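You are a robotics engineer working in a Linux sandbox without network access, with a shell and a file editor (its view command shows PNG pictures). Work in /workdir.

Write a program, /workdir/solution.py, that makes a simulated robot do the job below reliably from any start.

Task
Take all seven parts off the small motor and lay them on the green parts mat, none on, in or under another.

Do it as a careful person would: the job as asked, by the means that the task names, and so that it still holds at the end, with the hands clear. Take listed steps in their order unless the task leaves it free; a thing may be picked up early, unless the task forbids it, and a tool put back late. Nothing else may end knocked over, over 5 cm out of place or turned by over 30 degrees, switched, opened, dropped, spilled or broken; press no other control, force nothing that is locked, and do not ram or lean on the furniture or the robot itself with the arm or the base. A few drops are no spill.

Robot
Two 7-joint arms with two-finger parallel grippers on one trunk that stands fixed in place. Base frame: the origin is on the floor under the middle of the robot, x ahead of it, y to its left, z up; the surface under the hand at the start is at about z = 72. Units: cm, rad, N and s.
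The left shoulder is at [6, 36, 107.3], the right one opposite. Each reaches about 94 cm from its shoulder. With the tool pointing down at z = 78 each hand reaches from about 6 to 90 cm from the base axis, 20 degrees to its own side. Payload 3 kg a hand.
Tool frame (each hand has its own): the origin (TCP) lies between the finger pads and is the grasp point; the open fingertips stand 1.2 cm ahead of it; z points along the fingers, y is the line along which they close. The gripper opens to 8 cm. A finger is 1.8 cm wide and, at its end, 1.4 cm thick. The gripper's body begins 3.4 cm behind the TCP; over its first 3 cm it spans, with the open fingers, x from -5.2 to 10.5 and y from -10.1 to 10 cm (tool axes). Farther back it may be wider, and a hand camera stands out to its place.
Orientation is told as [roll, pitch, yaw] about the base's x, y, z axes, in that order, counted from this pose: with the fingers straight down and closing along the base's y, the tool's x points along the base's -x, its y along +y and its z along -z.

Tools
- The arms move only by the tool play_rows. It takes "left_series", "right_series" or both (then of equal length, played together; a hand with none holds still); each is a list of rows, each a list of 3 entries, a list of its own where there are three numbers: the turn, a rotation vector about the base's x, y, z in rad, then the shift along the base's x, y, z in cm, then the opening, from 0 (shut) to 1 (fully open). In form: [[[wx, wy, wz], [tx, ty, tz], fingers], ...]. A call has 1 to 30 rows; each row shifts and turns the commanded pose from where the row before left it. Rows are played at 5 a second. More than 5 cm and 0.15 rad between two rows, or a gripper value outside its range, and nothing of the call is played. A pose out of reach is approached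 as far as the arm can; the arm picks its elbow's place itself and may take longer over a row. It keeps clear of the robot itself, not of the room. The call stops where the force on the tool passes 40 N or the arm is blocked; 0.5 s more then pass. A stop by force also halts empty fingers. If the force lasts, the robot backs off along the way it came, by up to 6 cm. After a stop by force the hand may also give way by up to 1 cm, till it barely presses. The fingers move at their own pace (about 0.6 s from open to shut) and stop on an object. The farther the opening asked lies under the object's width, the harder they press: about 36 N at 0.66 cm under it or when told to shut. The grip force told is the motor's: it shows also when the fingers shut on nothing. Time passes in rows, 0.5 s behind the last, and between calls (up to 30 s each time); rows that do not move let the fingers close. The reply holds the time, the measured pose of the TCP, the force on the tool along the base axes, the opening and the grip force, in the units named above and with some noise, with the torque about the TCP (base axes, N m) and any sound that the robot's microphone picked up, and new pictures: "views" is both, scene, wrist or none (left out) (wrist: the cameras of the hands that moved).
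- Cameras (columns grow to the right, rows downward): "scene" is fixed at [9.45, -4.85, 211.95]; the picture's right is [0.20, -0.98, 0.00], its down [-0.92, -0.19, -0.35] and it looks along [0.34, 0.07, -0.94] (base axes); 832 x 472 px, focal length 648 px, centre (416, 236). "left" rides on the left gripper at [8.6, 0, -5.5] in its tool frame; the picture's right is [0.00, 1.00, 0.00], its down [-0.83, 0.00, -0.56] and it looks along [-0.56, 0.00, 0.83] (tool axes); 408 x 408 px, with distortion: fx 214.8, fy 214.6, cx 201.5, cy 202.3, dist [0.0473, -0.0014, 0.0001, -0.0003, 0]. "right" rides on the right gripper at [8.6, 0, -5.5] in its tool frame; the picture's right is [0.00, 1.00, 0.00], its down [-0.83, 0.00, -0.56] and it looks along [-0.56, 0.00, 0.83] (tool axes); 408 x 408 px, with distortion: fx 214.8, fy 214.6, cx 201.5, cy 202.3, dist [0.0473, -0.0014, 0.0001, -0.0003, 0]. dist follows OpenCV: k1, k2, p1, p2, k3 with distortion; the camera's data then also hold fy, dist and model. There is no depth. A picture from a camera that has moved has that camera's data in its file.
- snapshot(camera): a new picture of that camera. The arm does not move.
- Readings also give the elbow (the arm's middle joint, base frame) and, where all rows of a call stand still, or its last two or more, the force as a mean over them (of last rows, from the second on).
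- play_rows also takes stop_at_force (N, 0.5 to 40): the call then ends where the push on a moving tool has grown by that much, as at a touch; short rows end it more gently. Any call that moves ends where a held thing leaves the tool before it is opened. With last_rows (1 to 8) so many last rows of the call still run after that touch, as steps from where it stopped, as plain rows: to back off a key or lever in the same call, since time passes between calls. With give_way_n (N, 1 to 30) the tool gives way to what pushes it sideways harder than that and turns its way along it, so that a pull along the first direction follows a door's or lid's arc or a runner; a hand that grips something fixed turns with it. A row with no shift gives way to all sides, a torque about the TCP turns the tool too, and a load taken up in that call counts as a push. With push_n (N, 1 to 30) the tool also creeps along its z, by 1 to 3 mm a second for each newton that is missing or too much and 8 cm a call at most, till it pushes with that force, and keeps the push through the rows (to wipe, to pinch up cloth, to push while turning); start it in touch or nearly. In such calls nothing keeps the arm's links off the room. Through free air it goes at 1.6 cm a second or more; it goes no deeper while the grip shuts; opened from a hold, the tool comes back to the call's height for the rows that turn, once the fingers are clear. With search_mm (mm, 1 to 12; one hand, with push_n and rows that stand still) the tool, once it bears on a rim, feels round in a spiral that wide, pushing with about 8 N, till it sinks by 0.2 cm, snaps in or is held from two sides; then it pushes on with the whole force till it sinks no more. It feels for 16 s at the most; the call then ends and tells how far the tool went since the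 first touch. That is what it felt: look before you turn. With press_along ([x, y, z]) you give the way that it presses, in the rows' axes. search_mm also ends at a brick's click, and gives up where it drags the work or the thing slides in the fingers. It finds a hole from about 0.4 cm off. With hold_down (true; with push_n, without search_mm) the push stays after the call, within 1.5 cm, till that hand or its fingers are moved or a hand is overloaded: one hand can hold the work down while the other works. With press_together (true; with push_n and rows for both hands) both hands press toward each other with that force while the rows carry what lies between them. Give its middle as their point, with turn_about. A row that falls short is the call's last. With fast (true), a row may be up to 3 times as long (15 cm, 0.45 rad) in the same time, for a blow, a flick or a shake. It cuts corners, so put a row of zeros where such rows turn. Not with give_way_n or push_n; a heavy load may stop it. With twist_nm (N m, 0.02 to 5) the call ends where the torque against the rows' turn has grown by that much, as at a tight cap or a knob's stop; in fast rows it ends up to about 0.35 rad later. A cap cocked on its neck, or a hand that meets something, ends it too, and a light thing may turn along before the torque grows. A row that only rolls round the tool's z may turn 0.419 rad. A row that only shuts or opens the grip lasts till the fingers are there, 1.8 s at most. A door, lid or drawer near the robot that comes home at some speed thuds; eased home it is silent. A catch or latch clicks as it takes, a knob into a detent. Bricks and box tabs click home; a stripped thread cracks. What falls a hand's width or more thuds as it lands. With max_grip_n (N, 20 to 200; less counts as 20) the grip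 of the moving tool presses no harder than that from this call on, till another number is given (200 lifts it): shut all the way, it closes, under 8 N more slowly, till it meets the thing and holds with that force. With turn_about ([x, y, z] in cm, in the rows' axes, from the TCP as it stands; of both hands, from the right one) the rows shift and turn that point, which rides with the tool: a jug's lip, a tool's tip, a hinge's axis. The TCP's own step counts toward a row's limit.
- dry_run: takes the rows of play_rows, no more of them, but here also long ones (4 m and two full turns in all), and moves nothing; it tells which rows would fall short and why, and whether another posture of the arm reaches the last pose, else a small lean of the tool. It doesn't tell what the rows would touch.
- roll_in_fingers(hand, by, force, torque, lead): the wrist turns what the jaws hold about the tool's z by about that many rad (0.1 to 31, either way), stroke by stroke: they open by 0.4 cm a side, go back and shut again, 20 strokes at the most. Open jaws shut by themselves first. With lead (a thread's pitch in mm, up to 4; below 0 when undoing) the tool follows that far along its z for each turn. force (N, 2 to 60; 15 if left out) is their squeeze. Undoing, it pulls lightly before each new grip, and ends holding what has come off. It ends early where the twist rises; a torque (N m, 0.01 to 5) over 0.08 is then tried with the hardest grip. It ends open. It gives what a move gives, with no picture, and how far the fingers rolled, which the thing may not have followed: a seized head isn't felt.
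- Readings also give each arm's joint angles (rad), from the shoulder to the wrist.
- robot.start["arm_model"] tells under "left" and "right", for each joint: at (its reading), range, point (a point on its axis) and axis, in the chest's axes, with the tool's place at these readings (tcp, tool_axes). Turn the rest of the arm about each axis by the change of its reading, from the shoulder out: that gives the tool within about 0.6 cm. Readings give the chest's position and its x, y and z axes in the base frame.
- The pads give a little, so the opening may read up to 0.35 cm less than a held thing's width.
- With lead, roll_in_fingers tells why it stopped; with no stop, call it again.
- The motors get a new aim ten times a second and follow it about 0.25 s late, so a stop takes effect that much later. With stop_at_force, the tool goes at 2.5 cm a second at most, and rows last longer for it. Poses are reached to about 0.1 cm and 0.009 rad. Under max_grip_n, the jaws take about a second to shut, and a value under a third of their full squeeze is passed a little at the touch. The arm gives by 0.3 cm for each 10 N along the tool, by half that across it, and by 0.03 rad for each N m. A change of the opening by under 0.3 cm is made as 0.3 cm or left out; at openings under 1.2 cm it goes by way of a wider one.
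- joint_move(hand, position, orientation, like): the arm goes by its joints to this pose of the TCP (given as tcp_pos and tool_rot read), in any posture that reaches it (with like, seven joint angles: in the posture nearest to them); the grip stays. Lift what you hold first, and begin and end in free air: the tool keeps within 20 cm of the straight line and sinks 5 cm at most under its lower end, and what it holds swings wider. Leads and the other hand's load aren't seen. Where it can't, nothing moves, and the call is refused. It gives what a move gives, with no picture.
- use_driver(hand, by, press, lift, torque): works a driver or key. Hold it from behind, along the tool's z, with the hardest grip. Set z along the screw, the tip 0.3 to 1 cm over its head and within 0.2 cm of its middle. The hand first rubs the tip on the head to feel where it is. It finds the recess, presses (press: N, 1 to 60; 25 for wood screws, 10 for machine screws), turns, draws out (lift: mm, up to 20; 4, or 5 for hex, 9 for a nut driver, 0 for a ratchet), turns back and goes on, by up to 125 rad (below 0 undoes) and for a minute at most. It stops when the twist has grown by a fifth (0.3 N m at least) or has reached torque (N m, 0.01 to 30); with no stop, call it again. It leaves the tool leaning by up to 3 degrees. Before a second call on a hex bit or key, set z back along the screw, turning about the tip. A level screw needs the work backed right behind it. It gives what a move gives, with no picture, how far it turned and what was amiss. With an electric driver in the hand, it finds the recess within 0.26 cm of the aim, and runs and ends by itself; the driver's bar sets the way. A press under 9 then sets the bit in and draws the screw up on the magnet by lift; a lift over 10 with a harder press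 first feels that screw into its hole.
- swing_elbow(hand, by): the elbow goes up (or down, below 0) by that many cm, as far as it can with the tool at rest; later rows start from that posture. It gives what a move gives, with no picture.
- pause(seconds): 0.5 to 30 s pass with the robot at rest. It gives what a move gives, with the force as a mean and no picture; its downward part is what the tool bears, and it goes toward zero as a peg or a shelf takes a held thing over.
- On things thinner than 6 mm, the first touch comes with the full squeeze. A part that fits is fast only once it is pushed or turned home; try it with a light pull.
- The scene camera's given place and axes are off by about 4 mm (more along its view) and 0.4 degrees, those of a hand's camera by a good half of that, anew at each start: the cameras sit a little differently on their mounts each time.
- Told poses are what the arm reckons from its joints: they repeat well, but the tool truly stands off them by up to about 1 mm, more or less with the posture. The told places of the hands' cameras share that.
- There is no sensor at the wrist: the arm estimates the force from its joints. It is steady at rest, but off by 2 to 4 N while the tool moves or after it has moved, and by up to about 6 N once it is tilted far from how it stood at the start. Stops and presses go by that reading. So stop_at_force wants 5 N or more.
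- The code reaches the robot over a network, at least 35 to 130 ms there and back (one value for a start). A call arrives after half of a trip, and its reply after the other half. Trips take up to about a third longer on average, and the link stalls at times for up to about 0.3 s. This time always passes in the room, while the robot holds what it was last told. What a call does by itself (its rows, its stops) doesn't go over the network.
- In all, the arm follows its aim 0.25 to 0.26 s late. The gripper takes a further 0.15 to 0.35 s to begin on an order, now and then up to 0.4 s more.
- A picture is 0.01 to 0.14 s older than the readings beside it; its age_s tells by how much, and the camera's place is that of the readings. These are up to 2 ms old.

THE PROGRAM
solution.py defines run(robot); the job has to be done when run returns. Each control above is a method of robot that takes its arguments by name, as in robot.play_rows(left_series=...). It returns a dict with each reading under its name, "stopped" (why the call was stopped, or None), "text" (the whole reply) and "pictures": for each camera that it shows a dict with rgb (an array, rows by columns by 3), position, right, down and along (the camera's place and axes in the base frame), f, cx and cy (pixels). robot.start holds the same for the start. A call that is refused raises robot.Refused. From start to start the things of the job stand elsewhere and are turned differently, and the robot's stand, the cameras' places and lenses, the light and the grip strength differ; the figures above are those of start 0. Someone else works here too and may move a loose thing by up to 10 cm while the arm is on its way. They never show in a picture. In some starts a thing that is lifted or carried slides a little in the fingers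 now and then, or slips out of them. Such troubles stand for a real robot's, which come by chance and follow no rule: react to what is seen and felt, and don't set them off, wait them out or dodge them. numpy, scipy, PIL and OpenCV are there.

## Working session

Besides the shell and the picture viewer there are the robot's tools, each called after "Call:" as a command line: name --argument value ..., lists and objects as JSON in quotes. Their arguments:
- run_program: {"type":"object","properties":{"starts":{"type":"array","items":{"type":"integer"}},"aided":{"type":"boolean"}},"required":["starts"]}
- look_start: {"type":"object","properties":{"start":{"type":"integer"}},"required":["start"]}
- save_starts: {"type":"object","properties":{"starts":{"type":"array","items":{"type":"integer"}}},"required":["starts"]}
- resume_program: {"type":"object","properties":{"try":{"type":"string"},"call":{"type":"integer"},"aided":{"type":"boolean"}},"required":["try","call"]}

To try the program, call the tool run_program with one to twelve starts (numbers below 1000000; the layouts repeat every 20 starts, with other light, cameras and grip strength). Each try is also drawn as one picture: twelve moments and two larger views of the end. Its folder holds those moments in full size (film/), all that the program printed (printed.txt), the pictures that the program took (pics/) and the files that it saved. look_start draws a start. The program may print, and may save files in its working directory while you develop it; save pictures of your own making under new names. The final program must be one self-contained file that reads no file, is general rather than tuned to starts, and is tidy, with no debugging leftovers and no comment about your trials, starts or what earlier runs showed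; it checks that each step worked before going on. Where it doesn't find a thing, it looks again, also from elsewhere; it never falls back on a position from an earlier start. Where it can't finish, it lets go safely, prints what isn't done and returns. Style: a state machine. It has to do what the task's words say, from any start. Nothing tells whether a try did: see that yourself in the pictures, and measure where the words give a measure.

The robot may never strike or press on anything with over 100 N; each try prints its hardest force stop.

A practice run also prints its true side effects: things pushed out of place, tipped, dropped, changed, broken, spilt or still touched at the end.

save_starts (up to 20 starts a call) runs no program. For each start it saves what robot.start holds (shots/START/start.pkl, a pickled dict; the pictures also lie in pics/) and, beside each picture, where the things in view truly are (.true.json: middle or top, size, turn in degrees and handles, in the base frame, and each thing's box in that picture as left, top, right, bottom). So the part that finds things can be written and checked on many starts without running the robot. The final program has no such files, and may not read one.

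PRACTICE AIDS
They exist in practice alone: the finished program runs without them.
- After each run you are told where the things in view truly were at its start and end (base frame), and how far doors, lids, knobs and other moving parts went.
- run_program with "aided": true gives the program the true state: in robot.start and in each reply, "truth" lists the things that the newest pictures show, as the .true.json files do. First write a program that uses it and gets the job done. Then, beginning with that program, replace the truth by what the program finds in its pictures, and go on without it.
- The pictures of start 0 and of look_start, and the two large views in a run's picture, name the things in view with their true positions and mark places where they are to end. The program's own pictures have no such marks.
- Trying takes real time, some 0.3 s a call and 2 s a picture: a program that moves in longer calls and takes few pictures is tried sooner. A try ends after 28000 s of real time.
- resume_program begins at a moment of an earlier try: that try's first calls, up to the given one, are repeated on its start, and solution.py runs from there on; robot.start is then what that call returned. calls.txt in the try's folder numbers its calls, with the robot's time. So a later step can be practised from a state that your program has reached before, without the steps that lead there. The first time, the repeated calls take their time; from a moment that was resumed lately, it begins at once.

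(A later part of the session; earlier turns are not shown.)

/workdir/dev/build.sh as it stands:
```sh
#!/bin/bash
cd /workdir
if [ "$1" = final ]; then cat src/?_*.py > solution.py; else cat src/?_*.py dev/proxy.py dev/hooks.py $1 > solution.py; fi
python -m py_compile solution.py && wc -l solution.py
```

```bash
cd /workdir; cat src/c_parts* src/d_arm*
```

```text
# ---------------------------------------------------------------- the parts and the mat

A, B, DOWN = np.array([1.0, 0, 0]), np.array([0, 1.0, 0]), -UP


@dataclass(eq=False)
class Grip:
    """A way to hold a part, in the frame of the part's top face."""
    place: tuple
    pointing: np.ndarray
    closing: np.ndarray
    entry: np.ndarray  # the way in which the fingers come in
    opening: float
    width: float
    force: float = 50
    risk: float = 0  # counts against the grip when one is chosen
    sag: float = 0  # how far the part may swing down when held like this

    def tool(self, pose):
        """The tool's pose for a part at this pose."""
        axes = np.array([np.cross(self.closing, self.pointing), self.closing, self.pointing]).T
        return Pose(pose.points(self.place), pose.axes @ axes)


def leaning(direction, toward, angle):
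    return direction * math.cos(angle) + toward * math.sin(angle)


def tube_grips(axis, distance, depth):
    """Grips all round the two 3 cm tubes that stand out of a casting along `axis`."""
    grips = []
    for side, turn, lean in itertools.product((-1, 1), np.arange(24) * PI / 12, (0, 0.35, 0.7, 0.9, 1.05)):
        across = spin(turn * axis) @ DOWN
        pointing = leaning(across, -side * axis, lean)
        place = side * (distance + 0.35 * math.sin(2 * lean)) * axis + depth * DOWN + 0.4 * across * math.cos(lean)
        grips.append(Grip(place, pointing, np.cross(across, axis), pointing, 4.4, 3.0, 70, risk=12, sag=4))
    return grips


@dataclass(eq=False)
class Part:
    name: str
    slot: tuple  # its favoured x, y and yaw on the mat
    outline: tuple  # two opposite corners of what it covers
    height: float
    seat: float  # the height of its top face on the motor
    faces: list
    grips: list

    def corners(self):
        (a0, b0), (a1, b1) = self.outline
        return list(itertools.product((a0, a1), (b0, b1), (-self.height, 0)))


BOLT = Part('bolt', (1, -12, -0.8), ((-5.2, -0.9), (5.2, 0.9)), 0.6, 0, [BOLT_FACE],
            [Grip((a, 0, 0.5), leaning(DOWN, heading(yaw), lean), heading(yaw + PI / 2), DOWN, 2.2, 0.8,
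                  risk=3 * abs(yaw))
             for a in (-1, -3, 1.5, 3.5) for yaw in (0, -0.5, 0.5) for lean in (0, -0.4, 0.4, -0.8, 0.8)])
HOUSING = Part('cam housing', (-9.5, -3, 0), ((-4.4, -6.4), (4.4, 6.4)), 3.2, BLOCK_TOP + 7.8, [HOUSING_FACE],
               [Grip((a, 0, -0.9 + abs(lean)), leaning(DOWN, B, lean), A, DOWN, 1.8, 1.0)
                for a in (-4, 4) for lean in (0, -0.5, 0.5)] + tube_grips(B, 5.6, 1.6))
HEAD = Part('finned head', (6.5, 9.5, 0), ((-7.4, -5.4), (7.4, 5.4)), 4.45, BLOCK_TOP + 4.6,
            [HEAD_FACE, HEAD_UNDERSIDE],
            [Grip((lean / 12, b, 0.3), leaning(DOWN, A, lean), B, DOWN, 2.9, 2.2)
             for b in (-3.35, 3.35) for lean in (-0.6, 0.6)] + tube_grips(A, 6.6, 2.1))
GASKET = Part('gasket', (-7.5, 11.5, 0), ((-7.2, -4.4), (4.4, 4.4)), 0.15, BLOCK_TOP + 0.15, [GASKET_FACE],
              [Grip((-6.4, 0, 0.6), leaning(DOWN, A, lean), B, DOWN, 3.8, 2.6, 20) for lean in (0, -0.5, 0.5)]
              + [Grip(3.35 * heading(side) + 0.6 * UP, leaning(DOWN, heading(side + PI / 2), lean), heading(side), DOWN,
                      3.0, 2.1, 20, risk=3) for side in (-PI / 2, 0, PI / 2) for lean in (0, -0.3, 0.3, -0.6, 0.6)])
PARTS = [BOLT] * 4 + [HOUSING, HEAD, GASKET]


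@dataclass(eq=False)
class Patch:
    """A covered area of the mat, and the parts that lie well there; none if it is doubtful."""
    parts: list
    mask: np.ndarray
    middle: np.ndarray


class Mat:
    """Where the mat lies and what lies on it."""

    SIZE = (33.0, 38.0)
    STEP = 0.2
    RIM = 0.4

    @classmethod
    def find(cls, view):
        grid = level_grid(vec(view.place, MAT_TOP), 50, cls.STEP)
        hue, shown = view.sample('hue', grid)
        count, labels, stats, _ = cv2.connectedComponentsWithStats(np.uint8((hue > 0.12) & shown))
        for label in range(1, count):
            if stats[label, cv2.CC_STAT_AREA] * cls.STEP ** 2 > 0.4 * np.prod(cls.SIZE):
                middle, size, degrees = cv2.minAreaRect(np.float32(grid[labels == label][:, :2]))
                yaw = math.radians(degrees) + (PI / 2 if size[0] > size[1] else 0)
                if np.allclose(sorted(size), cls.SIZE, atol=1.5):
                    return cls(view, Pose.level(vec(middle, MAT_TOP), wrap(yaw, PI)))
        return None

    def __init__(self, view, pose):
        self.pose = pose
        local = level_grid(np.zeros(3), max(self.SIZE) / 2 + 1, self.STEP)
        self.grid = pose.points(local)
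        self.margin = -box(local[..., 0], local[..., 1], self.SIZE[0] / 2, self.SIZE[1] / 2) - self.RIM
        self.copper = view.sample('copper', self.grid)[0] > 0.3
        self.covered = self.margin > 0
        self.patches = []
        self.add(view)

    def add(self, view):
        """Whatever one view shows to be green is bare."""
        green, shown = view.sample('green', self.grid)
        shown &= self.margin > 0
        if shown.any():
            self.covered &= ~(shown & (green > 0.37 * np.percentile(green[shown], 75)))
        contours = cv2.findContours(np.uint8(self.covered), cv2.RETR_EXTERNAL, cv2.CHAIN_APPROX_SIMPLE)[0]
        self.patches = []
        for contour in sorted(contours, key=cv2.contourArea):
            mask = cv2.drawContours(np.zeros(self.covered.shape, np.uint8), [contour], 0, 1, -1) > 0
            if mask.sum() * self.STEP ** 2 > 2:
                self.patches.append(Patch(self.identify(contour, mask), mask, self.grid[mask].mean(axis=0)))

    def identify(self, contour, mask):
        """The part, or the bolts side by side, that a patch wholly on the mat has the size and colour of."""
        area = mask.sum() * self.STEP ** 2
        width, length = sorted(np.multiply(cv2.minAreaRect(contour)[1], self.STEP))
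        bolts = max(1, round(area / 9.5))
        if self.margin[mask].min() <= self.STEP:
            return []
        if bolts < 3 and width < 0.7 + 1.6 * bolts and 8 < length < 9 + 2 * bolts:
            return [BOLT] * bolts
        if not 35 < area < 185:
            return []
        if area < 120 and self.copper[mask].mean() > 0.4:
            return [GASKET]
        return [HEAD] if area > 128 or HOUSING in self.laid() else [HOUSING]

    def laid(self):
        return [part for patch in self.patches for part in patch.parts]

    def doubtful(self):
        return [patch.middle for patch in self.patches[::-1] if not patch.parts]

    def missing(self):
        """The parts that don't lie by themselves on the mat, in the order in which they come off."""
        return list((Counter(PARTS) - Counter(self.laid())).elements())

    def laid_at(self, points):
        """Whether each point is above a part that lies well."""
        laid = sum((np.float32(patch.mask) for patch in self.patches if patch.parts), np.zeros(self.covered.shape))
        cells = self.pose.local(points)[..., :2] / self.STEP + len(laid) // 2
        return map_coordinates(laid, cells.reshape(-1, 2).T, order=0).reshape(cells.shape[:-1]) > 0

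    def covered_near(self, point, radius):
        return self.covered[apart(self.grid, point) < radius].any()

    def clear(self, part, pose):
        """Count as bare what the part covers at this pose."""
        corners = pose.points(part.corners())[:, :2]
        centre, size, degrees = cv2.minAreaRect(np.float32(corners))
        local = Pose.level(vec(centre, 0), math.radians(degrees)).local(self.grid)
        self.covered &= box(local[..., 0], local[..., 1], size[0] / 2, size[1] / 2) > 1.5 * (part is not BOLT)

    def spot(self, part, yaw, favoured, avoid=None):
        """Where to lay a part, with room all round: near the favoured place, or far from `avoid`. Or None."""
        room = cv2.distanceTransform(np.uint8((self.margin > 0) & ~self.covered), cv2.DIST_L2, 5) * self.STEP
        patch = (level_grid(np.zeros(3), 10, self.STEP) @ spin((yaw - self.pose.yaw) * UP))[..., :2]
        shape = ((patch >= part.outline[0]) & (patch <= part.outline[1])).all(axis=-1)
        room = cv2.erode(room, np.uint8(shape), borderValue=0)
        merit = np.minimum(room, 1.6) - 0.03 * apart(self.grid, self.pose.points(vec(favoured, 0)))
        if avoid is not None:
            merit += 0.3 * np.minimum(apart(self.grid, avoid), 17)
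        best = np.unravel_index(np.where(room > 0.7, merit, -np.inf).argmax(), room.shape)
        return self.grid[best] if room[best] > 0.7 else None


# ---------------------------------------------------------------- the arms

TOOL_DOWN = np.diag([-1.0, 1.0, -1.0])
CAMERA_IN_TOOL = np.array([8.6, 0.0, -5.5])
FINGERTIP = 1.3
WIDE = 8.0
SAFE_HEIGHT = TABLE + 25
GRIPPER_BODY = np.vstack([lattice((-2.3, 2.3), (-10.3, 10.3), (-11, -3.4)), lattice((-5.3, -2.3), (-2, 2), (-8.5, -4.6)),
                          lattice((7, 11.2), (-1.6, 1.6), (-8.5, -5.2)), lattice((-4.6, 4.6), (-4.6, 4.6), (-14, -11))])


def tool_axes(angles):
    return Rotation.from_euler('xyz', angles).as_matrix() @ TOOL_DOWN


def lean_of(tool):
    return math.acos(np.clip(-tool.axes[2, 2], -1, 1))


def facing(yaw, pitch=0.0):
    return np.array([0.0, pitch, yaw])


class Path:
    """Rows for one arm, built leg by leg from where it stands."""

    def __init__(self, arm):
        self.arm, self.rows = arm, []
        self.place, self.angles = arm.place, arm.angles

    def add(self, turn, shift):
        self.rows.append([turn.tolist(), shift.tolist(), self.arm.opening / WIDE])
        return self

    def to(self, place, angles=None, step=4.0, turn=0.145):
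        angles = self.angles if angles is None else angles
        shift = place - self.place
        count = math.ceil(max(1, np.linalg.norm(shift) / step, np.abs(angles - self.angles).sum() / turn))
        axes = [tool_axes(between) for between in np.linspace(self.angles, angles, count + 1)]
        for before, after in zip(axes, axes[1:]):
            self.add(Rotation.from_matrix(after @ before.T).as_rotvec(), shift / count)
        self.place, self.angles = place, angles
        return self

    def rise(self, height, step=4.0):
        return self.to(self.place + height * UP, step=step)

    def roll(self, yaw):
        """Turn the upright tool about its own axis."""
        turn = yaw - self.angles[2]
        count = math.ceil(max(1, abs(turn) / 0.41))
        for _ in range(count):
            self.add(turn / count * UP, np.zeros(3))
        self.angles = self.angles + turn * UP
        return self

    def fingers(self, opening):
        self.arm.opening = opening
        return self.add(np.zeros(3), np.zeros(3))

    def attempt(self, **options):
        """Play the rows; tell why they were stopped, or None."""
        for first in range(0, len(self.rows), 30):
            series = {self.arm.side + '_series': self.rows[first:first + 30]}
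            reply = self.arm.robot.play_rows(**series, **options)
            self.arm.read(reply)
            if reply['stopped']:
                return reply['stopped']
        return None

    def play(self, **options):
        """Play rows that have to arrive."""
        stopped = self.attempt(**options)
        if stopped or np.linalg.norm(self.arm.place - self.place) > 1.0:
            raise Trouble(stopped or 'the hand fell short')


class Arm:
    def __init__(self, robot, side):
        self.robot, self.side = robot, side
        self.sign = 1 if side == 'left' else -1
        self.shoulder = np.array([6.0, 36.0 * self.sign, 107.3])
        self.camera_offset = np.zeros(3)
        self.opening = WIDE
        self.read(robot.start)

    def read(self, reply):
        """Take in the readings; the yaw is counted on with the wrist's winding."""
        self.place = np.array(reply[self.side + '_tcp_pos'], float)
        self.joints = np.array(reply[self.side + '_joint angles'], float)
        self.width = reply[self.side + '_gripper_width']
        roll, pitch, yaw = reply[self.side + '_tool_rot']
        wound = self.bearing(self.place) + self.sign * (self.joints[6] + self.joints[4] * math.cos(self.joints[5]))
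        self.angles = np.array([roll, pitch, wound + wrap(yaw - wound)])

    def bearing(self, place):
        return math.atan2(place[1] - self.shoulder[1], place[0] - self.shoulder[0])

    def easy_yaw(self, place):
        """The yaw at which the wrist is in the middle of its range."""
        return self.bearing(place) - self.sign * PI / 4

    def angles_for(self, tool, near=None):
        """Roll, pitch and yaw of a tool pose, wound to be nearest to the yaw `near` or else to the easy one."""
        roll, pitch, yaw = Rotation.from_matrix(tool.axes @ TOOL_DOWN).as_euler('xyz')
        near = self.easy_yaw(tool.place) if near is None else near
        return np.array([roll, pitch, near + wrap(yaw - near)])

    def path(self):
        return Path(self)

    def straighten(self):
        """In free air: bring the elbow back over the line from the shoulder to the hand."""
        if abs(self.joints[2]) > 0.35:
            bearing = self.bearing(self.place)
            like = self.joints.copy()
            like[[0, 2, 4, 6]] = -self.sign * bearing, 0, 0, self.sign * (self.angles[2] - bearing)
            with contextlib.suppress(self.robot.Refused):
                self.read(self.robot.joint_move(hand=self.side, position=self.place.tolist(),
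                                                orientation=wrap(self.angles).tolist(), like=like.tolist()))

    def reaches(self, *poses):
        """Whether the hand can go from where it is through these places and angles."""
        path = self.path()
        for place, angles in poses:
            if abs(angles[2] - self.easy_yaw(place)) > 2.7:
                return False
            path.to(place, angles, step=20, turn=0.8)
        return 'fall short' not in self.robot.dry_run(**{self.side + '_series': path.rows[:30]})['text']

    def travel(self, place, angles, opening=WIDE):
        """Take the empty hand somewhere, passing above everything on the table."""
        path = self.path()
        if apart(place, path.place) > 1 and path.place[2] < SAFE_HEIGHT:
            path.to(vec(path.place, SAFE_HEIGHT))
        path.fingers(opening)
        above = vec(place, max(place[2], min(path.place[2], SAFE_HEIGHT)))
        if abs(angles[2] - path.angles[2]) > 0.5:
            path.to(above, facing(path.angles[2])).roll(angles[2])
        path.to(above, angles).play()
        self.straighten()
        if np.linalg.norm(self.place - place) > 0.5 or np.abs(self.angles - angles).max() > 0.05:
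            self.path().to(place, angles).play()

    def feel(self, place, slack, step=0.3):
        """Move toward a place till a touch; tell whether the hand came within `slack` of it."""
        for force in (7, 12):
            self.path().to(place, step=step).attempt(stop_at_force=force)
            if np.linalg.norm(self.place - place) < slack:
                return True
        return False

    def park(self):
        self.travel(self.shoulder + [42, 0, 38], facing(0))

    def view(self):
        return View(self.robot.snapshot(camera=self.side)['pictures'][self.side], self.camera_offset)

    def within(self, reach, place):
        """The place, drawn toward the shoulder if it is farther off than `reach`."""
        away = vec(place - self.shoulder, 0)
        return place - unit(away) * max(np.linalg.norm(away) - reach, 0)

    def look_down(self, xy, height):
        """A wide view from straight above, or from as near to there as the arm reaches."""
        angles = facing(-self.sign * PI, 0.36)
        self.travel(self.within(78, vec(xy, height)) - tool_axes(angles) @ CAMERA_IN_TOOL, angles)
        return self.view()

    def look_round(self, place, count):
        """Views from all sides of what lies under the hand, so that the camera's own errors cancel."""
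        place = self.within(74, place)
        yaws = self.easy_yaw(place) - PI + (np.arange(count) + 0.5) * 2 * PI / count
        views = []
        for yaw in yaws if self.angles[2] < yaws.mean() else yaws[::-1]:
            self.travel(place, facing(yaw))
            views.append(self.view())
        return views
```

```bash
cd /workdir; cat src/e_job*
```

```text
# ---------------------------------------------------------------- the job

SCAN_PLACES = np.array([(52, 5), (52, 25), (52, -12), (66, 8), (38, 8)])
SEARCH_OFFSETS = sorted(itertools.product((0, -16, 16), (0, -16, 16, -32, 32)), key=np.linalg.norm)
STROKE = math.radians(240)
RISE_PER_STROKE = 0.083
BOLT_LENGTH = 8.9  # from where the fingers hold it to its tip
APPROACH = 3.5  # the last stretch to a grip is felt
TRIES_PER_PART = 8


@dataclass
class Plan:
    """How to take a part, how to turn it on the way, and where to lay it."""
    part: Part
    grip: Grip
    start: Pose
    levelling: np.ndarray
    spot: np.ndarray
    turn: float = 0.0

    def tool(self, share):
        """The tool's pose at this share of the way, were the part as low as the mat there."""
        pose = self.start.turned(share * self.levelling).turned(share * self.turn * UP)
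        shift = vec(share * (self.spot - pose.place), MAT_TOP - pose.points(self.part.corners())[:, 2].min())
        return self.grip.tool(Pose(pose.place + shift, pose.axes))


class Job:
    """The state machine: each state is a method that returns the next state."""

    def __init__(self, robot):
        self.robot = robot
        self.arm, self.idle_arm = Arm(robot, 'left'), Arm(robot, 'right')
        self.motor = self.mat = None
        self.missing = PARTS
        self.part = BOLT
        self.target = self.plan = None
        self.last_seen = {}  # where each part that has left the motor was last
        self.avoid = None  # a place that the part in work has to make room round
        self.missed = []  # where on the part the fingers have missed
        self.put_off = 0  # stray bolts that are left till last
        self.fewest, self.tries = len(PARTS), 0

    def run(self):
        state = self.prepare
        while state:
            try:
                state = state()
            except (Trouble, self.robot.Refused) as trouble:
                print(f'Trouble with the {self.part.name}: {trouble}')
                state = None if state == self.back_off else self.back_off
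        if self.missing:
            print('Not done. Not lying by itself on the mat:', ', '.join(part.name for part in self.missing))
        else:
            print('All seven parts lie apart on the mat.')

    # ------------------------------------------------------------ finding the work

    def prepare(self):
        self.idle_arm.park()
        return self.find_work

    def find_work(self):
        """Look over the table from one place after another till the motor and the mat are found."""
        for xy in SCAN_PLACES:
            view = self.arm.look_down(xy, TABLE + 50)
            self.mat = self.mat or Mat.find(view)
            self.motor = self.motor or BOLTED_FACE.match(view, vec(view.place, HOUSING.seat), 28)
            if self.motor and self.mat:
                return self.check_mat
        raise Trouble('the motor or the mat was not found')

    def check_mat(self):
        """See what lies on the mat; what is doubtful is looked at from more sides."""
        self.mat = Mat.find(self.arm.look_down(self.mat.pose.points([0, 7, 0]), MAT_TOP + 44))
        if not self.mat:
            raise Trouble('the mat is not where it was')
        for place, side in itertools.product(self.mat.doubtful()[:2], (A, B, -A, -B)):
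            if self.mat.doubtful():
                self.mat.add(self.arm.look_down(place + 8 * side, MAT_TOP + 40))
        self.missing = self.mat.missing()
        return self.choose_part

    def choose_part(self):
        """Go on with the first part that is missing, unless the last one has come down on it."""
        self.tries += 1
        if len(self.missing) < self.fewest:
            self.fewest, self.tries, self.missed = len(self.missing), 0, []
        if not self.missing or self.tries > TRIES_PER_PART:
            return None
        self.put_off = min(self.put_off, self.missing.count(BOLT)) % len(self.missing)
        last, first, self.avoid = self.part, self.missing[self.put_off], None
        upon = PARTS.index(first) < PARTS.index(last) and (last in self.missing or first is BOLT)
        if upon and last in self.last_seen and self.tries % 3:
            return self.move_aside(last, self.last_seen.get(first))
        if first is not last:
            self.missed = []
        self.part = first
        return self.find_bolt if first is BOLT else self.find_part

    def move_aside(self, part, avoid):
        """Take up a part once more, even if it lies well, and lay it away from that place."""
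        for patch in self.mat.patches:
            if part in patch.parts:
                patch.parts, self.last_seen[part] = [], patch.middle
        self.part, self.avoid = part, avoid
        return self.find_stray

    # ------------------------------------------------------------ the bolts

    def find_bolt(self):
        """Measure the motor and see which bolts it still has."""
        if HOUSING not in self.missing:
            return self.find_stray
        views, poses = self.measure([BOLTED_FACE, HOUSING_FACE], HOUSING.seat)
        if not poses:
            return self.find_stray
        self.motor = self.between(poses, PI, HOUSING.seat)
        self.arm.camera_offset += np.mean([(self.motor.place - pose.place) @ view.axes
                                           for view, pose in zip(views, poses)], axis=0)
        bolts = self.bolts_left(views, poses)
        if len(bolts) < self.missing.count(BOLT) - self.put_off:
            return self.find_stray
        self.target = bolts[0]
        return self.unscrew

    def unscrew(self):
        """Turn the bolt's head stroke by stroke, till it follows a light pull."""
        arm, head = self.arm, self.target + 1.5 * UP
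        flats = self.motor.yaw + PI / 3 * round((arm.easy_yaw(head) - STROKE / 2 - self.motor.yaw) / (PI / 3))
        arm.travel(head + 2.5 * UP, facing(flats), 2.6)
        for stroke in range(18):
            seat = head + RISE_PER_STROKE * min(stroke, 9) * UP
            if np.linalg.norm(arm.place - seat) > 0.2 and not arm.feel(seat, 0.4, step=0.5):
                raise Trouble('something is in the way of the fingers')
            start = arm.place
            stopped = arm.path().fingers(0).roll(flats + STROKE).rise(0.45).fingers(0).attempt(max_grip_n=50)
            back = arm.path()
            if not stopped:
                if arm.width < 1.0:
                    raise Trouble('the fingers missed it')
                if arm.place[2] - start[2] > 0.3:
                    return self.draw_bolt
                back.rise(RISE_PER_STROKE - 0.45)
            back.fingers(2.6).roll(flats).attempt()
        raise Trouble('it does not come free')

    def draw_bolt(self):
        """Take the loose bolt by its flange and draw it out of the motor."""
        arm = self.arm
        arm.path().to(self.target + 2.35 * UP).fingers(2.9).roll(-PI).play()
        arm.path().to(self.target + 1.55 * UP, facing(-PI), step=0.4).fingers(0).play()
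        if not 1.1 < arm.width < 1.9:
            raise Trouble('the fingers missed it')
        arm.path().rise(1.5, step=0.5).play(stop_at_force=22)
        arm.path().rise(9.5, step=2.5).play()
        return self.lay_bolt

    def lay_bolt(self):
        """Set the bolt's tip on the mat and let the bolt swivel flat between the fingers."""
        arm, pitch = self.arm, 0.7
        yaw = arm.bearing(self.mat.pose.points(vec(self.slot(), 0)))
        spot = self.mat.spot(BOLT, yaw, self.slot())
        if spot is None:
            raise Trouble('there is no room for it on the mat')
        tip = spot + 4.7 * heading(yaw) + 0.7 * UP
        arc = [tip + BOLT_LENGTH * leaning(-heading(yaw), UP, slope) for slope in np.linspace(PI / 2 - pitch, 0.12, 9)]
        beside = self.motor.place + 14 * unit(vec(spot - self.motor.place, 0))
        path = arm.path().to(vec(beside, arm.place[2] - 1))
        path.to(arc[0] + 2.5 * UP, facing(yaw - PI, pitch)).to(arc[0], step=1.3)
        for point in arc[1:]:
            path.to(point)
        path.play()
        arm.feel(vec(arc[-1], MAT_TOP + 1.1), 0.8, step=0.25)
        arm.path().fingers(2.8).rise(4).play()
        self.last_seen[BOLT] = spot
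        return self.check_mat

    # ------------------------------------------------------------ the loose parts

    def find_part(self):
        """Measure the part where it sits on the motor."""
        if self.part in self.last_seen:
            return self.find_stray
        face = self.part.faces[0]
        views, poses = self.measure([face], self.part.seat)
        if not poses:
            return self.find_stray
        if self.part is HOUSING and self.put_off and self.bolts_left(views, poses):
            self.part, self.put_off = BOLT, self.put_off - 1
            return self.find_bolt
        self.target = self.between(poses, face.period, self.part.seat)
        return self.plan_move

    def find_stray(self):
        """Seek a part that is neither on the motor nor well on the mat, first where it was last."""
        last = self.last_seen.get(self.part, self.motor.place)
        nearby = [vec(last[:2] + offset, 0) for offset in SEARCH_OFFSETS]
        for place in (self.mat.doubtful()[:1] if self.part is BOLT else []) + nearby:
            if apart(place, self.motor.place) > 24 and apart(place, self.mat.pose.place) > 22:
                continue
            views = self.arm.look_round(vec(place, SAFE_HEIGHT + 5), 4)
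            pose = self.recognise(views, vec(place, BLOCK_TOP + 0.5), 10, GOOD_MATCH - 0.05)
            if pose:
                views = self.arm.look_round(vec(pose.place, max(pose.place[2] + 10, self.motor_top() + 4)), 4)
                self.target = self.recognise(views, pose.place, 6, GOOD_MATCH + 0.05)
                if self.target:
                    self.last_seen[self.part] = self.target.place
                    self.mat.clear(self.part, self.target)
                    return self.plan_move
        return self.put_off_or_fail('it was not found')

    def plan_move(self):
        """Choose a grip that has room and is in reach, and a spot on the mat to go with it."""
        arm, part, slot = self.arm, self.part, self.slot()
        yaw = self.target.turned(self.target.levelling()).yaw
        straight = wrap(self.mat.pose.yaw + slot[2] - yaw, PI)
        spots = [(turn, self.mat.spot(part, yaw + turn, slot, self.avoid))
                 for turn in wrap(straight + np.array([0, PI, PI / 2, -PI / 2]))]
        spots = [(turn, spot) for turn, spot in spots if spot is not None]
        for plan in self.possible_plans()[:12]:
            tool = plan.grip.tool(self.target)
            angles = arm.angles_for(tool)
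            if arm.reaches((vec(tool.place, SAFE_HEIGHT), angles), (tool.place, angles)):
                for turn, spot in spots:
                    self.plan = replace(plan, turn=turn, spot=spot)
                    end = self.plan.tool(1)
                    if arm.reaches((tool.place + 6 * UP, angles), (end.place + UP, arm.angles_for(end, angles[2] + turn))):
                        return self.grasp
        wanted = self.target.place if spots else self.mat.pose.points(vec(slot, 0))
        others = [other for other in (HOUSING, HEAD, GASKET)
                  if other is not part and other in self.last_seen and apart(self.last_seen[other], wanted) < 15]
        if others and self.avoid is None:
            return self.move_aside(min(others, key=lambda other: apart(self.last_seen[other], wanted)), wanted)
        return self.put_off_or_fail('the hand cannot get at it' if spots else 'there is no room for it on the mat')

    def grasp(self):
        """Feel the way in, shut the fingers and check their width."""
        arm, grip = self.arm, self.plan.grip
        tool = grip.tool(self.target)
        self.last_seen[self.part] = self.target.place
        self.missed.append(np.array(grip.place))
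        arm.travel(tool.place - APPROACH * self.target.axes @ grip.entry, arm.angles_for(tool), grip.opening)
        if not arm.feel(tool.place, 1.0):
            raise Trouble('something is in the way of the fingers')
        arm.path().fingers(0).play(max_grip_n=grip.force)
        if abs(arm.width - grip.width) > 0.55:
            raise Trouble('the fingers missed it')
        self.missed.pop()
        return self.lay_part

    def lay_part(self):
        """Carry the part to its spot, as low as the things on the way allow, and set it down."""
        arm, plan, start = self.arm, self.plan, self.target.place
        short = max(arm.place[2] - plan.grip.tool(self.target).place[2], 0)
        shares = np.linspace(0, 1, math.ceil(apart(plan.spot, start) / 3) + 2)
        line = start + np.outer(shares, plan.spot - start)
        from_motor = apart(line, self.motor.place)
        over_motor = from_motor.min() < max(7, from_motor[0] - 0.3)
        floors = [self.motor_top() + 0.5 - MAT_TOP if over_motor and distance < 17 else
                  4.5 * self.mat.covered_near(point, 7) for point, distance in zip(line, from_motor)]
        lifts = np.maximum.accumulate(floors[::-1])[::-1] + short + plan.grip.sag + 2.2
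        outward = unit(vec(start - self.motor.place, 0)) * (7 < from_motor[0] < 15)
        path = arm.path().to(arm.place + 2.5 * UP + outward, step=1.4)
        for share, lift in zip(shares, lifts):
            tool = plan.tool(share)
            height = max(tool.place[2] + lift, path.place[2] - 3 * (share > 0))
            if share > 0 or height > path.place[2]:
                path.to(vec(tool.place + outward * (1 - share), height), arm.angles_for(tool, path.angles[2]), step=4.5)
        rest = max(plan.tool(1).place[2] + short, MAT_TOP + FINGERTIP)
        path.to(vec(path.place, rest + plan.grip.sag + 1.5), step=3).play()
        self.set_down(rest)
        self.last_seen[self.part] = plan.spot
        return self.check_mat

    def back_off(self):
        """After trouble: set down what is still held, let go, rise, and look afresh."""
        arm = self.arm
        if arm.opening == 0:
            self.last_seen[self.part] = arm.place
            if arm.width > 0.4:
                self.set_down()
        arm.path().to(vec(arm.place, max(arm.place[2], SAFE_HEIGHT)), step=2).attempt()
        if self.mat and self.motor:
            return self.check_mat
        self.tries += 3
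        return self.find_work if self.tries <= TRIES_PER_PART else None

    # ------------------------------------------------------------ helpers of the states

    def slot(self):
        """The part's favoured place; the bolts lie side by side."""
        further = 2.85 * (4 - self.missing.count(BOLT)) * (self.part is BOLT)
        return np.add(self.part.slot, (further, further, 0))

    def motor_top(self):
        """The height of the motor without the part in hand."""
        gone = [part for part, place in self.last_seen.items() if apart(place, self.motor.place) > 7] + [self.part]
        top = max([BLOCK_TOP] + [part.seat for part in self.missing if part not in gone])
        return top + 1.9 * (top == HOUSING.seat)

    def put_off_or_fail(self, why):
        if self.part is not BOLT or self.missing[-1] is BOLT:
            self.tries += 2
            raise Trouble(why)
        self.put_off += 1
        return self.check_mat

    def measure(self, faces, height):
        """Two close views of the motor, and the pose of one of these faces in each, or None."""
        near = vec(self.motor.place, height)
        views = self.arm.look_round(near + 10 * UP, 2)
        for face in faces:
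            poses = [face.match(view, near, 4.2) for view in views]
            if all(poses) and apart(poses[0].place, poses[1].place) < 1.5:
                return views, poses
        return views, None

    def bolts_left(self, views, poses):
        return [hole for hole in self.motor.points(HOLES) if has_bolt(views, poses, hole - self.motor.place)]

    @staticmethod
    def between(poses, period, height):
        yaw = poses[0].yaw + wrap(poses[1].yaw - poses[0].yaw, period) / 2
        return Pose.level(vec((poses[0].place + poses[1].place) / 2, height), wrap(yaw, period))

    def recognise(self, views, middle, reach, least_score):
        """The part's pose near `middle`, however it lies, or None."""
        def allowed(points):
            under = points[..., 2] - self.part.height
            in_motor = (np.abs(self.motor.local(points)[..., :2]).max(axis=-1) < 6) & (under < top - 1.5)
            return (under > TABLE - 3) & ~in_motor & ~(self.mat.laid_at(points) & (under < MAT_TOP + 1))

        top = min(self.motor_top(), HOUSING.seat)
        score, pose, face = max(((*face.sweep(views, middle, reach, allowed), face) for face in self.part.faces),
                                key=lambda found: found[0])
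        if score < least_score:
            return None
        return head_from_underside(views, pose) if face is HEAD_UNDERSIDE else pose

    def possible_plans(self):
        """A plan for each grip that has room, the best first. Each levels the part as far as its grip allows."""
        pose, options = self.target, []
        levelling = pose.levelling()
        for grip in self.part.grips + [replace(grip, closing=-grip.closing) for grip in self.part.grips]:
            tool = grip.tool(pose)
            if not self.has_room(grip, tool):
                continue
            for share in (1, 0.75, 0.5, 0.25, 0):
                plan = Plan(self.part, grip, pose, share * levelling, pose.place)
                if plan.tool(1).points(GRIPPER_BODY)[:, 2].min() > MAT_TOP + 0.8:
                    break
            roll, _, yaw = self.arm.angles_for(tool)
            cost = (0.3 * apart(tool.points([0, 0, -20]), self.arm.shoulder) + abs(yaw - self.arm.easy_yaw(tool.place))
                    + 10 * lean_of(tool) + 10 * abs(roll) - 2 * tool.axes[2, 0] - 0.5 * tool.place[2]
                    + 0.5 * np.linalg.norm(grip.place) + grip.risk + 40 * (1 - share) * np.linalg.norm(levelling)
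                    + 8 * sum(np.linalg.norm(miss - grip.place) < 1.5 for miss in self.missed))
            options.append((cost, plan))
        return [plan for _, plan in sorted(options, key=lambda option: option[0])]

    def in_motor(self, points):
        top = self.motor_top()
        half = HEAD.outline[1] if top >= HEAD.seat else BLOCK_HALF
        return (np.abs(self.motor.local(points)[..., :2]) < np.add(half, 0.2)).all(axis=-1) & (points[..., 2] < top + 0.3)

    def has_room(self, grip, tool):
        """Whether the gripper stays off the table, the motor, the laid parts and the part itself."""
        body = tool.points(GRIPPER_BODY)
        spread = grip.opening / 2 + np.array([0, 1.5])
        fingers = tool.points(list(itertools.product((-0.9, 0.9), np.r_[spread, -spread], (FINGERTIP, -1, -3))))
        if lean_of(tool) > 1.15 or self.in_motor(np.vstack([body, fingers + 1.5 * UP])).any():
            return False
        if (body[:, 2] < MAT_TOP + np.where(self.mat.laid_at(body), 4.3, 0.8)).any():
            return False
        before = np.vstack([body, fingers]) - APPROACH * self.target.axes @ grip.entry
        local = self.target.local(np.vstack([body] + [before + rise * UP for rise in (1, 3, 5, 8)]))
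        corners = np.array(self.part.corners())
        return not ((local > corners.min(axis=0)) & (local < corners.max(axis=0))).all(axis=-1).any()

    def set_down(self, rest=math.inf):
        """Lower what is held till it bears, pressing a little if it hangs askew above `rest`; let go and rise."""
        arm = self.arm
        for force in (9, 22):
            arm.path().to(vec(arm.place, MAT_TOP + FINGERTIP - 0.4), step=0.3).attempt(stop_at_force=force)
            if arm.place[2] < rest + 0.8:
                break
        arm.path().fingers(min(arm.width + 0.9, WIDE)).play()
        arm.path().rise(4, step=2).play()


def run(robot):
    Job(robot).run()
```

```bash
cd /workdir; dev/build.sh final; cp -r src src_v3; cat dev/proxy.py dev/hooks.py dev/drops.py; cat dev/ed.py; nproc
```

```text
1046 solution.py


# ================= development only
import time as _time, traceback as _tb
_LOG=open('log.txt','w',buffering=1)
def log(*a): print(*a,file=_LOG)
np.set_printoptions(precision=2,suppress=True,linewidth=200)
_SHORT={'black head bolt':'bolt','short cam housing':'housing','finned head':'head','copper head gasket':'gasket'}
class Proxy:
    def __init__(s,robot):
        s.r=robot; s.Refused=robot.Refused; s.n=0; s.truth={}; s.shown={}; s.last={}
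        s.start=dict(robot.start)
        if 'left_tcp_pos' not in s.start: s.start.update(robot.pause(seconds=.5))
        s.note(s.start,quiet=False)
    def note(s,r,quiet=False):
        t=r.get('truth')
        if not t: return
        t=t['things'] if isinstance(t,dict) else t
        new={}
        for o in t: new.setdefault(_SHORT.get(o['name'],o['name']),[]).append(o)
        s.truth.update(new)
        for k,os in new.items():
            for o in os:
                c=np.array(o.get('centre',o.get('top')),float); key=np.r_[c,(o.get('tilt') or 0)/10]
                if not any(np.linalg.norm(key-e)<.3 for e in s.shown.setdefault(k,[])):
                    s.shown[k].append(key); log('      TRUE',k,c,'yaw',o.get('yaw'),'tilt',o.get('tilt'))
    def __getattr__(s,name):
        def call(**k):
            try: r=getattr(s.r,name)(**k)
            except s.Refused as e: log('   REFUSED',name,str(e)[:200]); raise
            s.n+=1; s.last.update(r)
            side='right' if 'right_series' in k or k.get('hand')=='right' else 'left'
            if name=='snapshot': log(f'  [{s.n}] snap',k['camera'])
            elif name!='dry_run':
                L=s.last; rows=len(k.get(side+'_series',[]))
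                snd=' '.join(l for l in r['text'].split('\n') if l.startswith('sound'))
                log(f"  [{s.n}] t={L['time_s']:.1f} {side[0]} {name[:5]}{rows} p={np.array(L[side+'_tcp_pos'])} a={np.array(L[side+'_tool_rot'])} w={L[side+'_gripper_width']} F={np.round(L[side+'_ft_force'],0)} q367={np.array(L[side+'_joint angles'])[[2,5,6]]} {snd}"+(f" STOP={r['stopped'][:100]}" if r.get('stopped') else ''))
            s.note(r); return r
        return call
def _trace(cls,name,show=None):
    raw=cls.__dict__[name]; f=raw.__func__ if isinstance(raw,(staticmethod,classmethod)) else raw
    def g(*a,**k):
        if show is None: log('==',name, getattr(getattr(a[0],'part',None),'name',''))
        t=_time.process_time()
        try: r=f(*a,**k)
        except Trouble as e:
            if show is None: log('   TROUBLE',e)
            raise
        if show: log('   ',name,show(a,r),f'{_time.process_time()-t:.1f}s')
        return r
    g.__name__=name
    setattr(cls,name,type(raw)(g) if isinstance(raw,(staticmethod,classmethod)) else g)
def _P(p): return 'None' if p is None else f'{p.place} yaw {math.degrees(p.yaw):.1f} tilt {math.degrees(p.tilt):.0f}'
Pose.tilt=property(lambda s: math.acos(np.clip(s.axes[2,2],-1,1)))
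for _n in 'prepare find_work check_mat move_aside find_bolt unscrew draw_bolt lay_bolt find_part find_stray plan_move grasp lay_part back_off put_off_or_fail'.split(): _trace(Job,_n)
_trace(Face,'match',lambda a,r:f'{a[0].score(a[1],r) if r else 0:.2f} {_P(r)}')
_trace(Face,'sweep',lambda a,r:f'{a[0].draw.__name__} {r[0]:.2f} {_P(r[1])} '+(str(np.array([a[0].score(v,r[1]) for v in a[1]])) if r[1] else ''))
_trace(Mat,'missing',lambda a,r:_P(a[0].pose)+' '+str([('+'.join(q.name.split()[-1] for q in p.parts),p.middle[:2].round(1).tolist(),round(p.mask.sum()*.04)) for p in a[0].patches]))
_trace(Job,'possible_plans',lambda a,r:f'{len(r)}')
_g=Job.grasp
def _grasp(s):
    p=s.plan; t=p.grip.tool(s.target); log('    PLAN',np.array(p.grip.place),'w',p.grip.width,'place',t.place,'angles',s.arm.angles_for(t),f'lev {np.linalg.norm(p.levelling):.2f} spot',p.spot[:2],f'turn {p.turn:.2f}'); return _g(s)
Job.grasp=_grasp
def run(robot):
    try: Job(Proxy(robot)).run()
    except Exception: log(_tb.format_exc()); raise
# deliberate releases somewhere along the real path, to practise the recovery
import random as _rnd
DROPS={'bolt':NB,'cam housing':NH,'finned head':NE,'gasket':NG}
_case={'armed':None}
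def _truth(J,part=None):
    k={'bolt':'bolt','cam housing':'housing','finned head':'head','gasket':'gasket'}[(part or J.part).name]
    return [(np.round(np.array(o['centre'])-vec(J.motor.place,0),1).tolist(),o['yaw'],o.get('tilt')) for o in J.robot.truth.get(k,[])]
_play=Path.play
def _drop_play(path,**k):
    J=_case['armed']
    if not J: return _play(path,**k)
    _case['armed']=None; a=path.arm; DROPS[J.part.name]-=1
    pos=a.place+np.cumsum([r[1] for r in path.rows],axis=0); d=apart(pos,a.place)
    goal=_rnd.uniform(0,LIMIT[J.part.name]); n=max(1,int(np.argmax(d>=min(goal,d.max()-.1)))-1)
    for r in path.rows[n:]: r[2]=min(1,(a.width+1.3)/8)
    path.rows=path.rows[:n+4]; path.attempt(); a.opening=0; a.width=0.
    _case['show']=J.part; log(f"CASE {J.part.name} released at row {n} d={d[n]:.0f}")
    raise Trouble('released')
Path.play=_drop_play
LIMIT={'bolt':40,'cam housing':18,'finned head':16,'gasket':16}
_lp,_lb,_ch,_pm=Job.lay_part,Job.lay_bolt,Job.choose_part,Job.plan_move
def _lay_part(J):
    if DROPS[J.part.name]>0: _case['armed']=J
    return _lp(J)
def _lay_bolt(J):
    if DROPS['bolt']>0 and _rnd.random()<.5: _case['armed']=J
    return _lb(J)
def _choose(J):
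    p=_case.pop('show',0)
    if p: log('CASE-TRUE',_truth(J,p))
    return _ch(J)
def _plan(J):
    log('    FOUND',J.part.name,_P(Pose(J.target.points([0,0,-J.part.height/2])-vec(J.motor.place,0),J.target.axes)),'TRUE',_truth(J)); return _pm(J)
Job.lay_part,Job.lay_bolt,Job.choose_part,Job.plan_move=_lay_part,_lay_bolt,_choose,_plan
_run=run
def run(robot):
    _rnd.seed(SEED+int(1000*np.sum(robot.start.get('left_tcp_pos',[0])))+int(np.sum(robot.start['pictures']['scene']['rgb']))%1000 if 'scene' in robot.start.get('pictures',{}) else SEED)
    _run(robot)
def sub(path,old,new,count=1):
    path='/workdir/'+path; s=open(path).read(); assert s.count(old)>=1,(path,old); open(path,'w').write(s.replace(old,new,count))
def between(path,a,b,new):
    path='/workdir/'+path; s=open(path).read(); i=s.index(a); j=s.index(b,i) if b else len(s); open(path,'w').write(s[:i]+new+s[j:])
2
```

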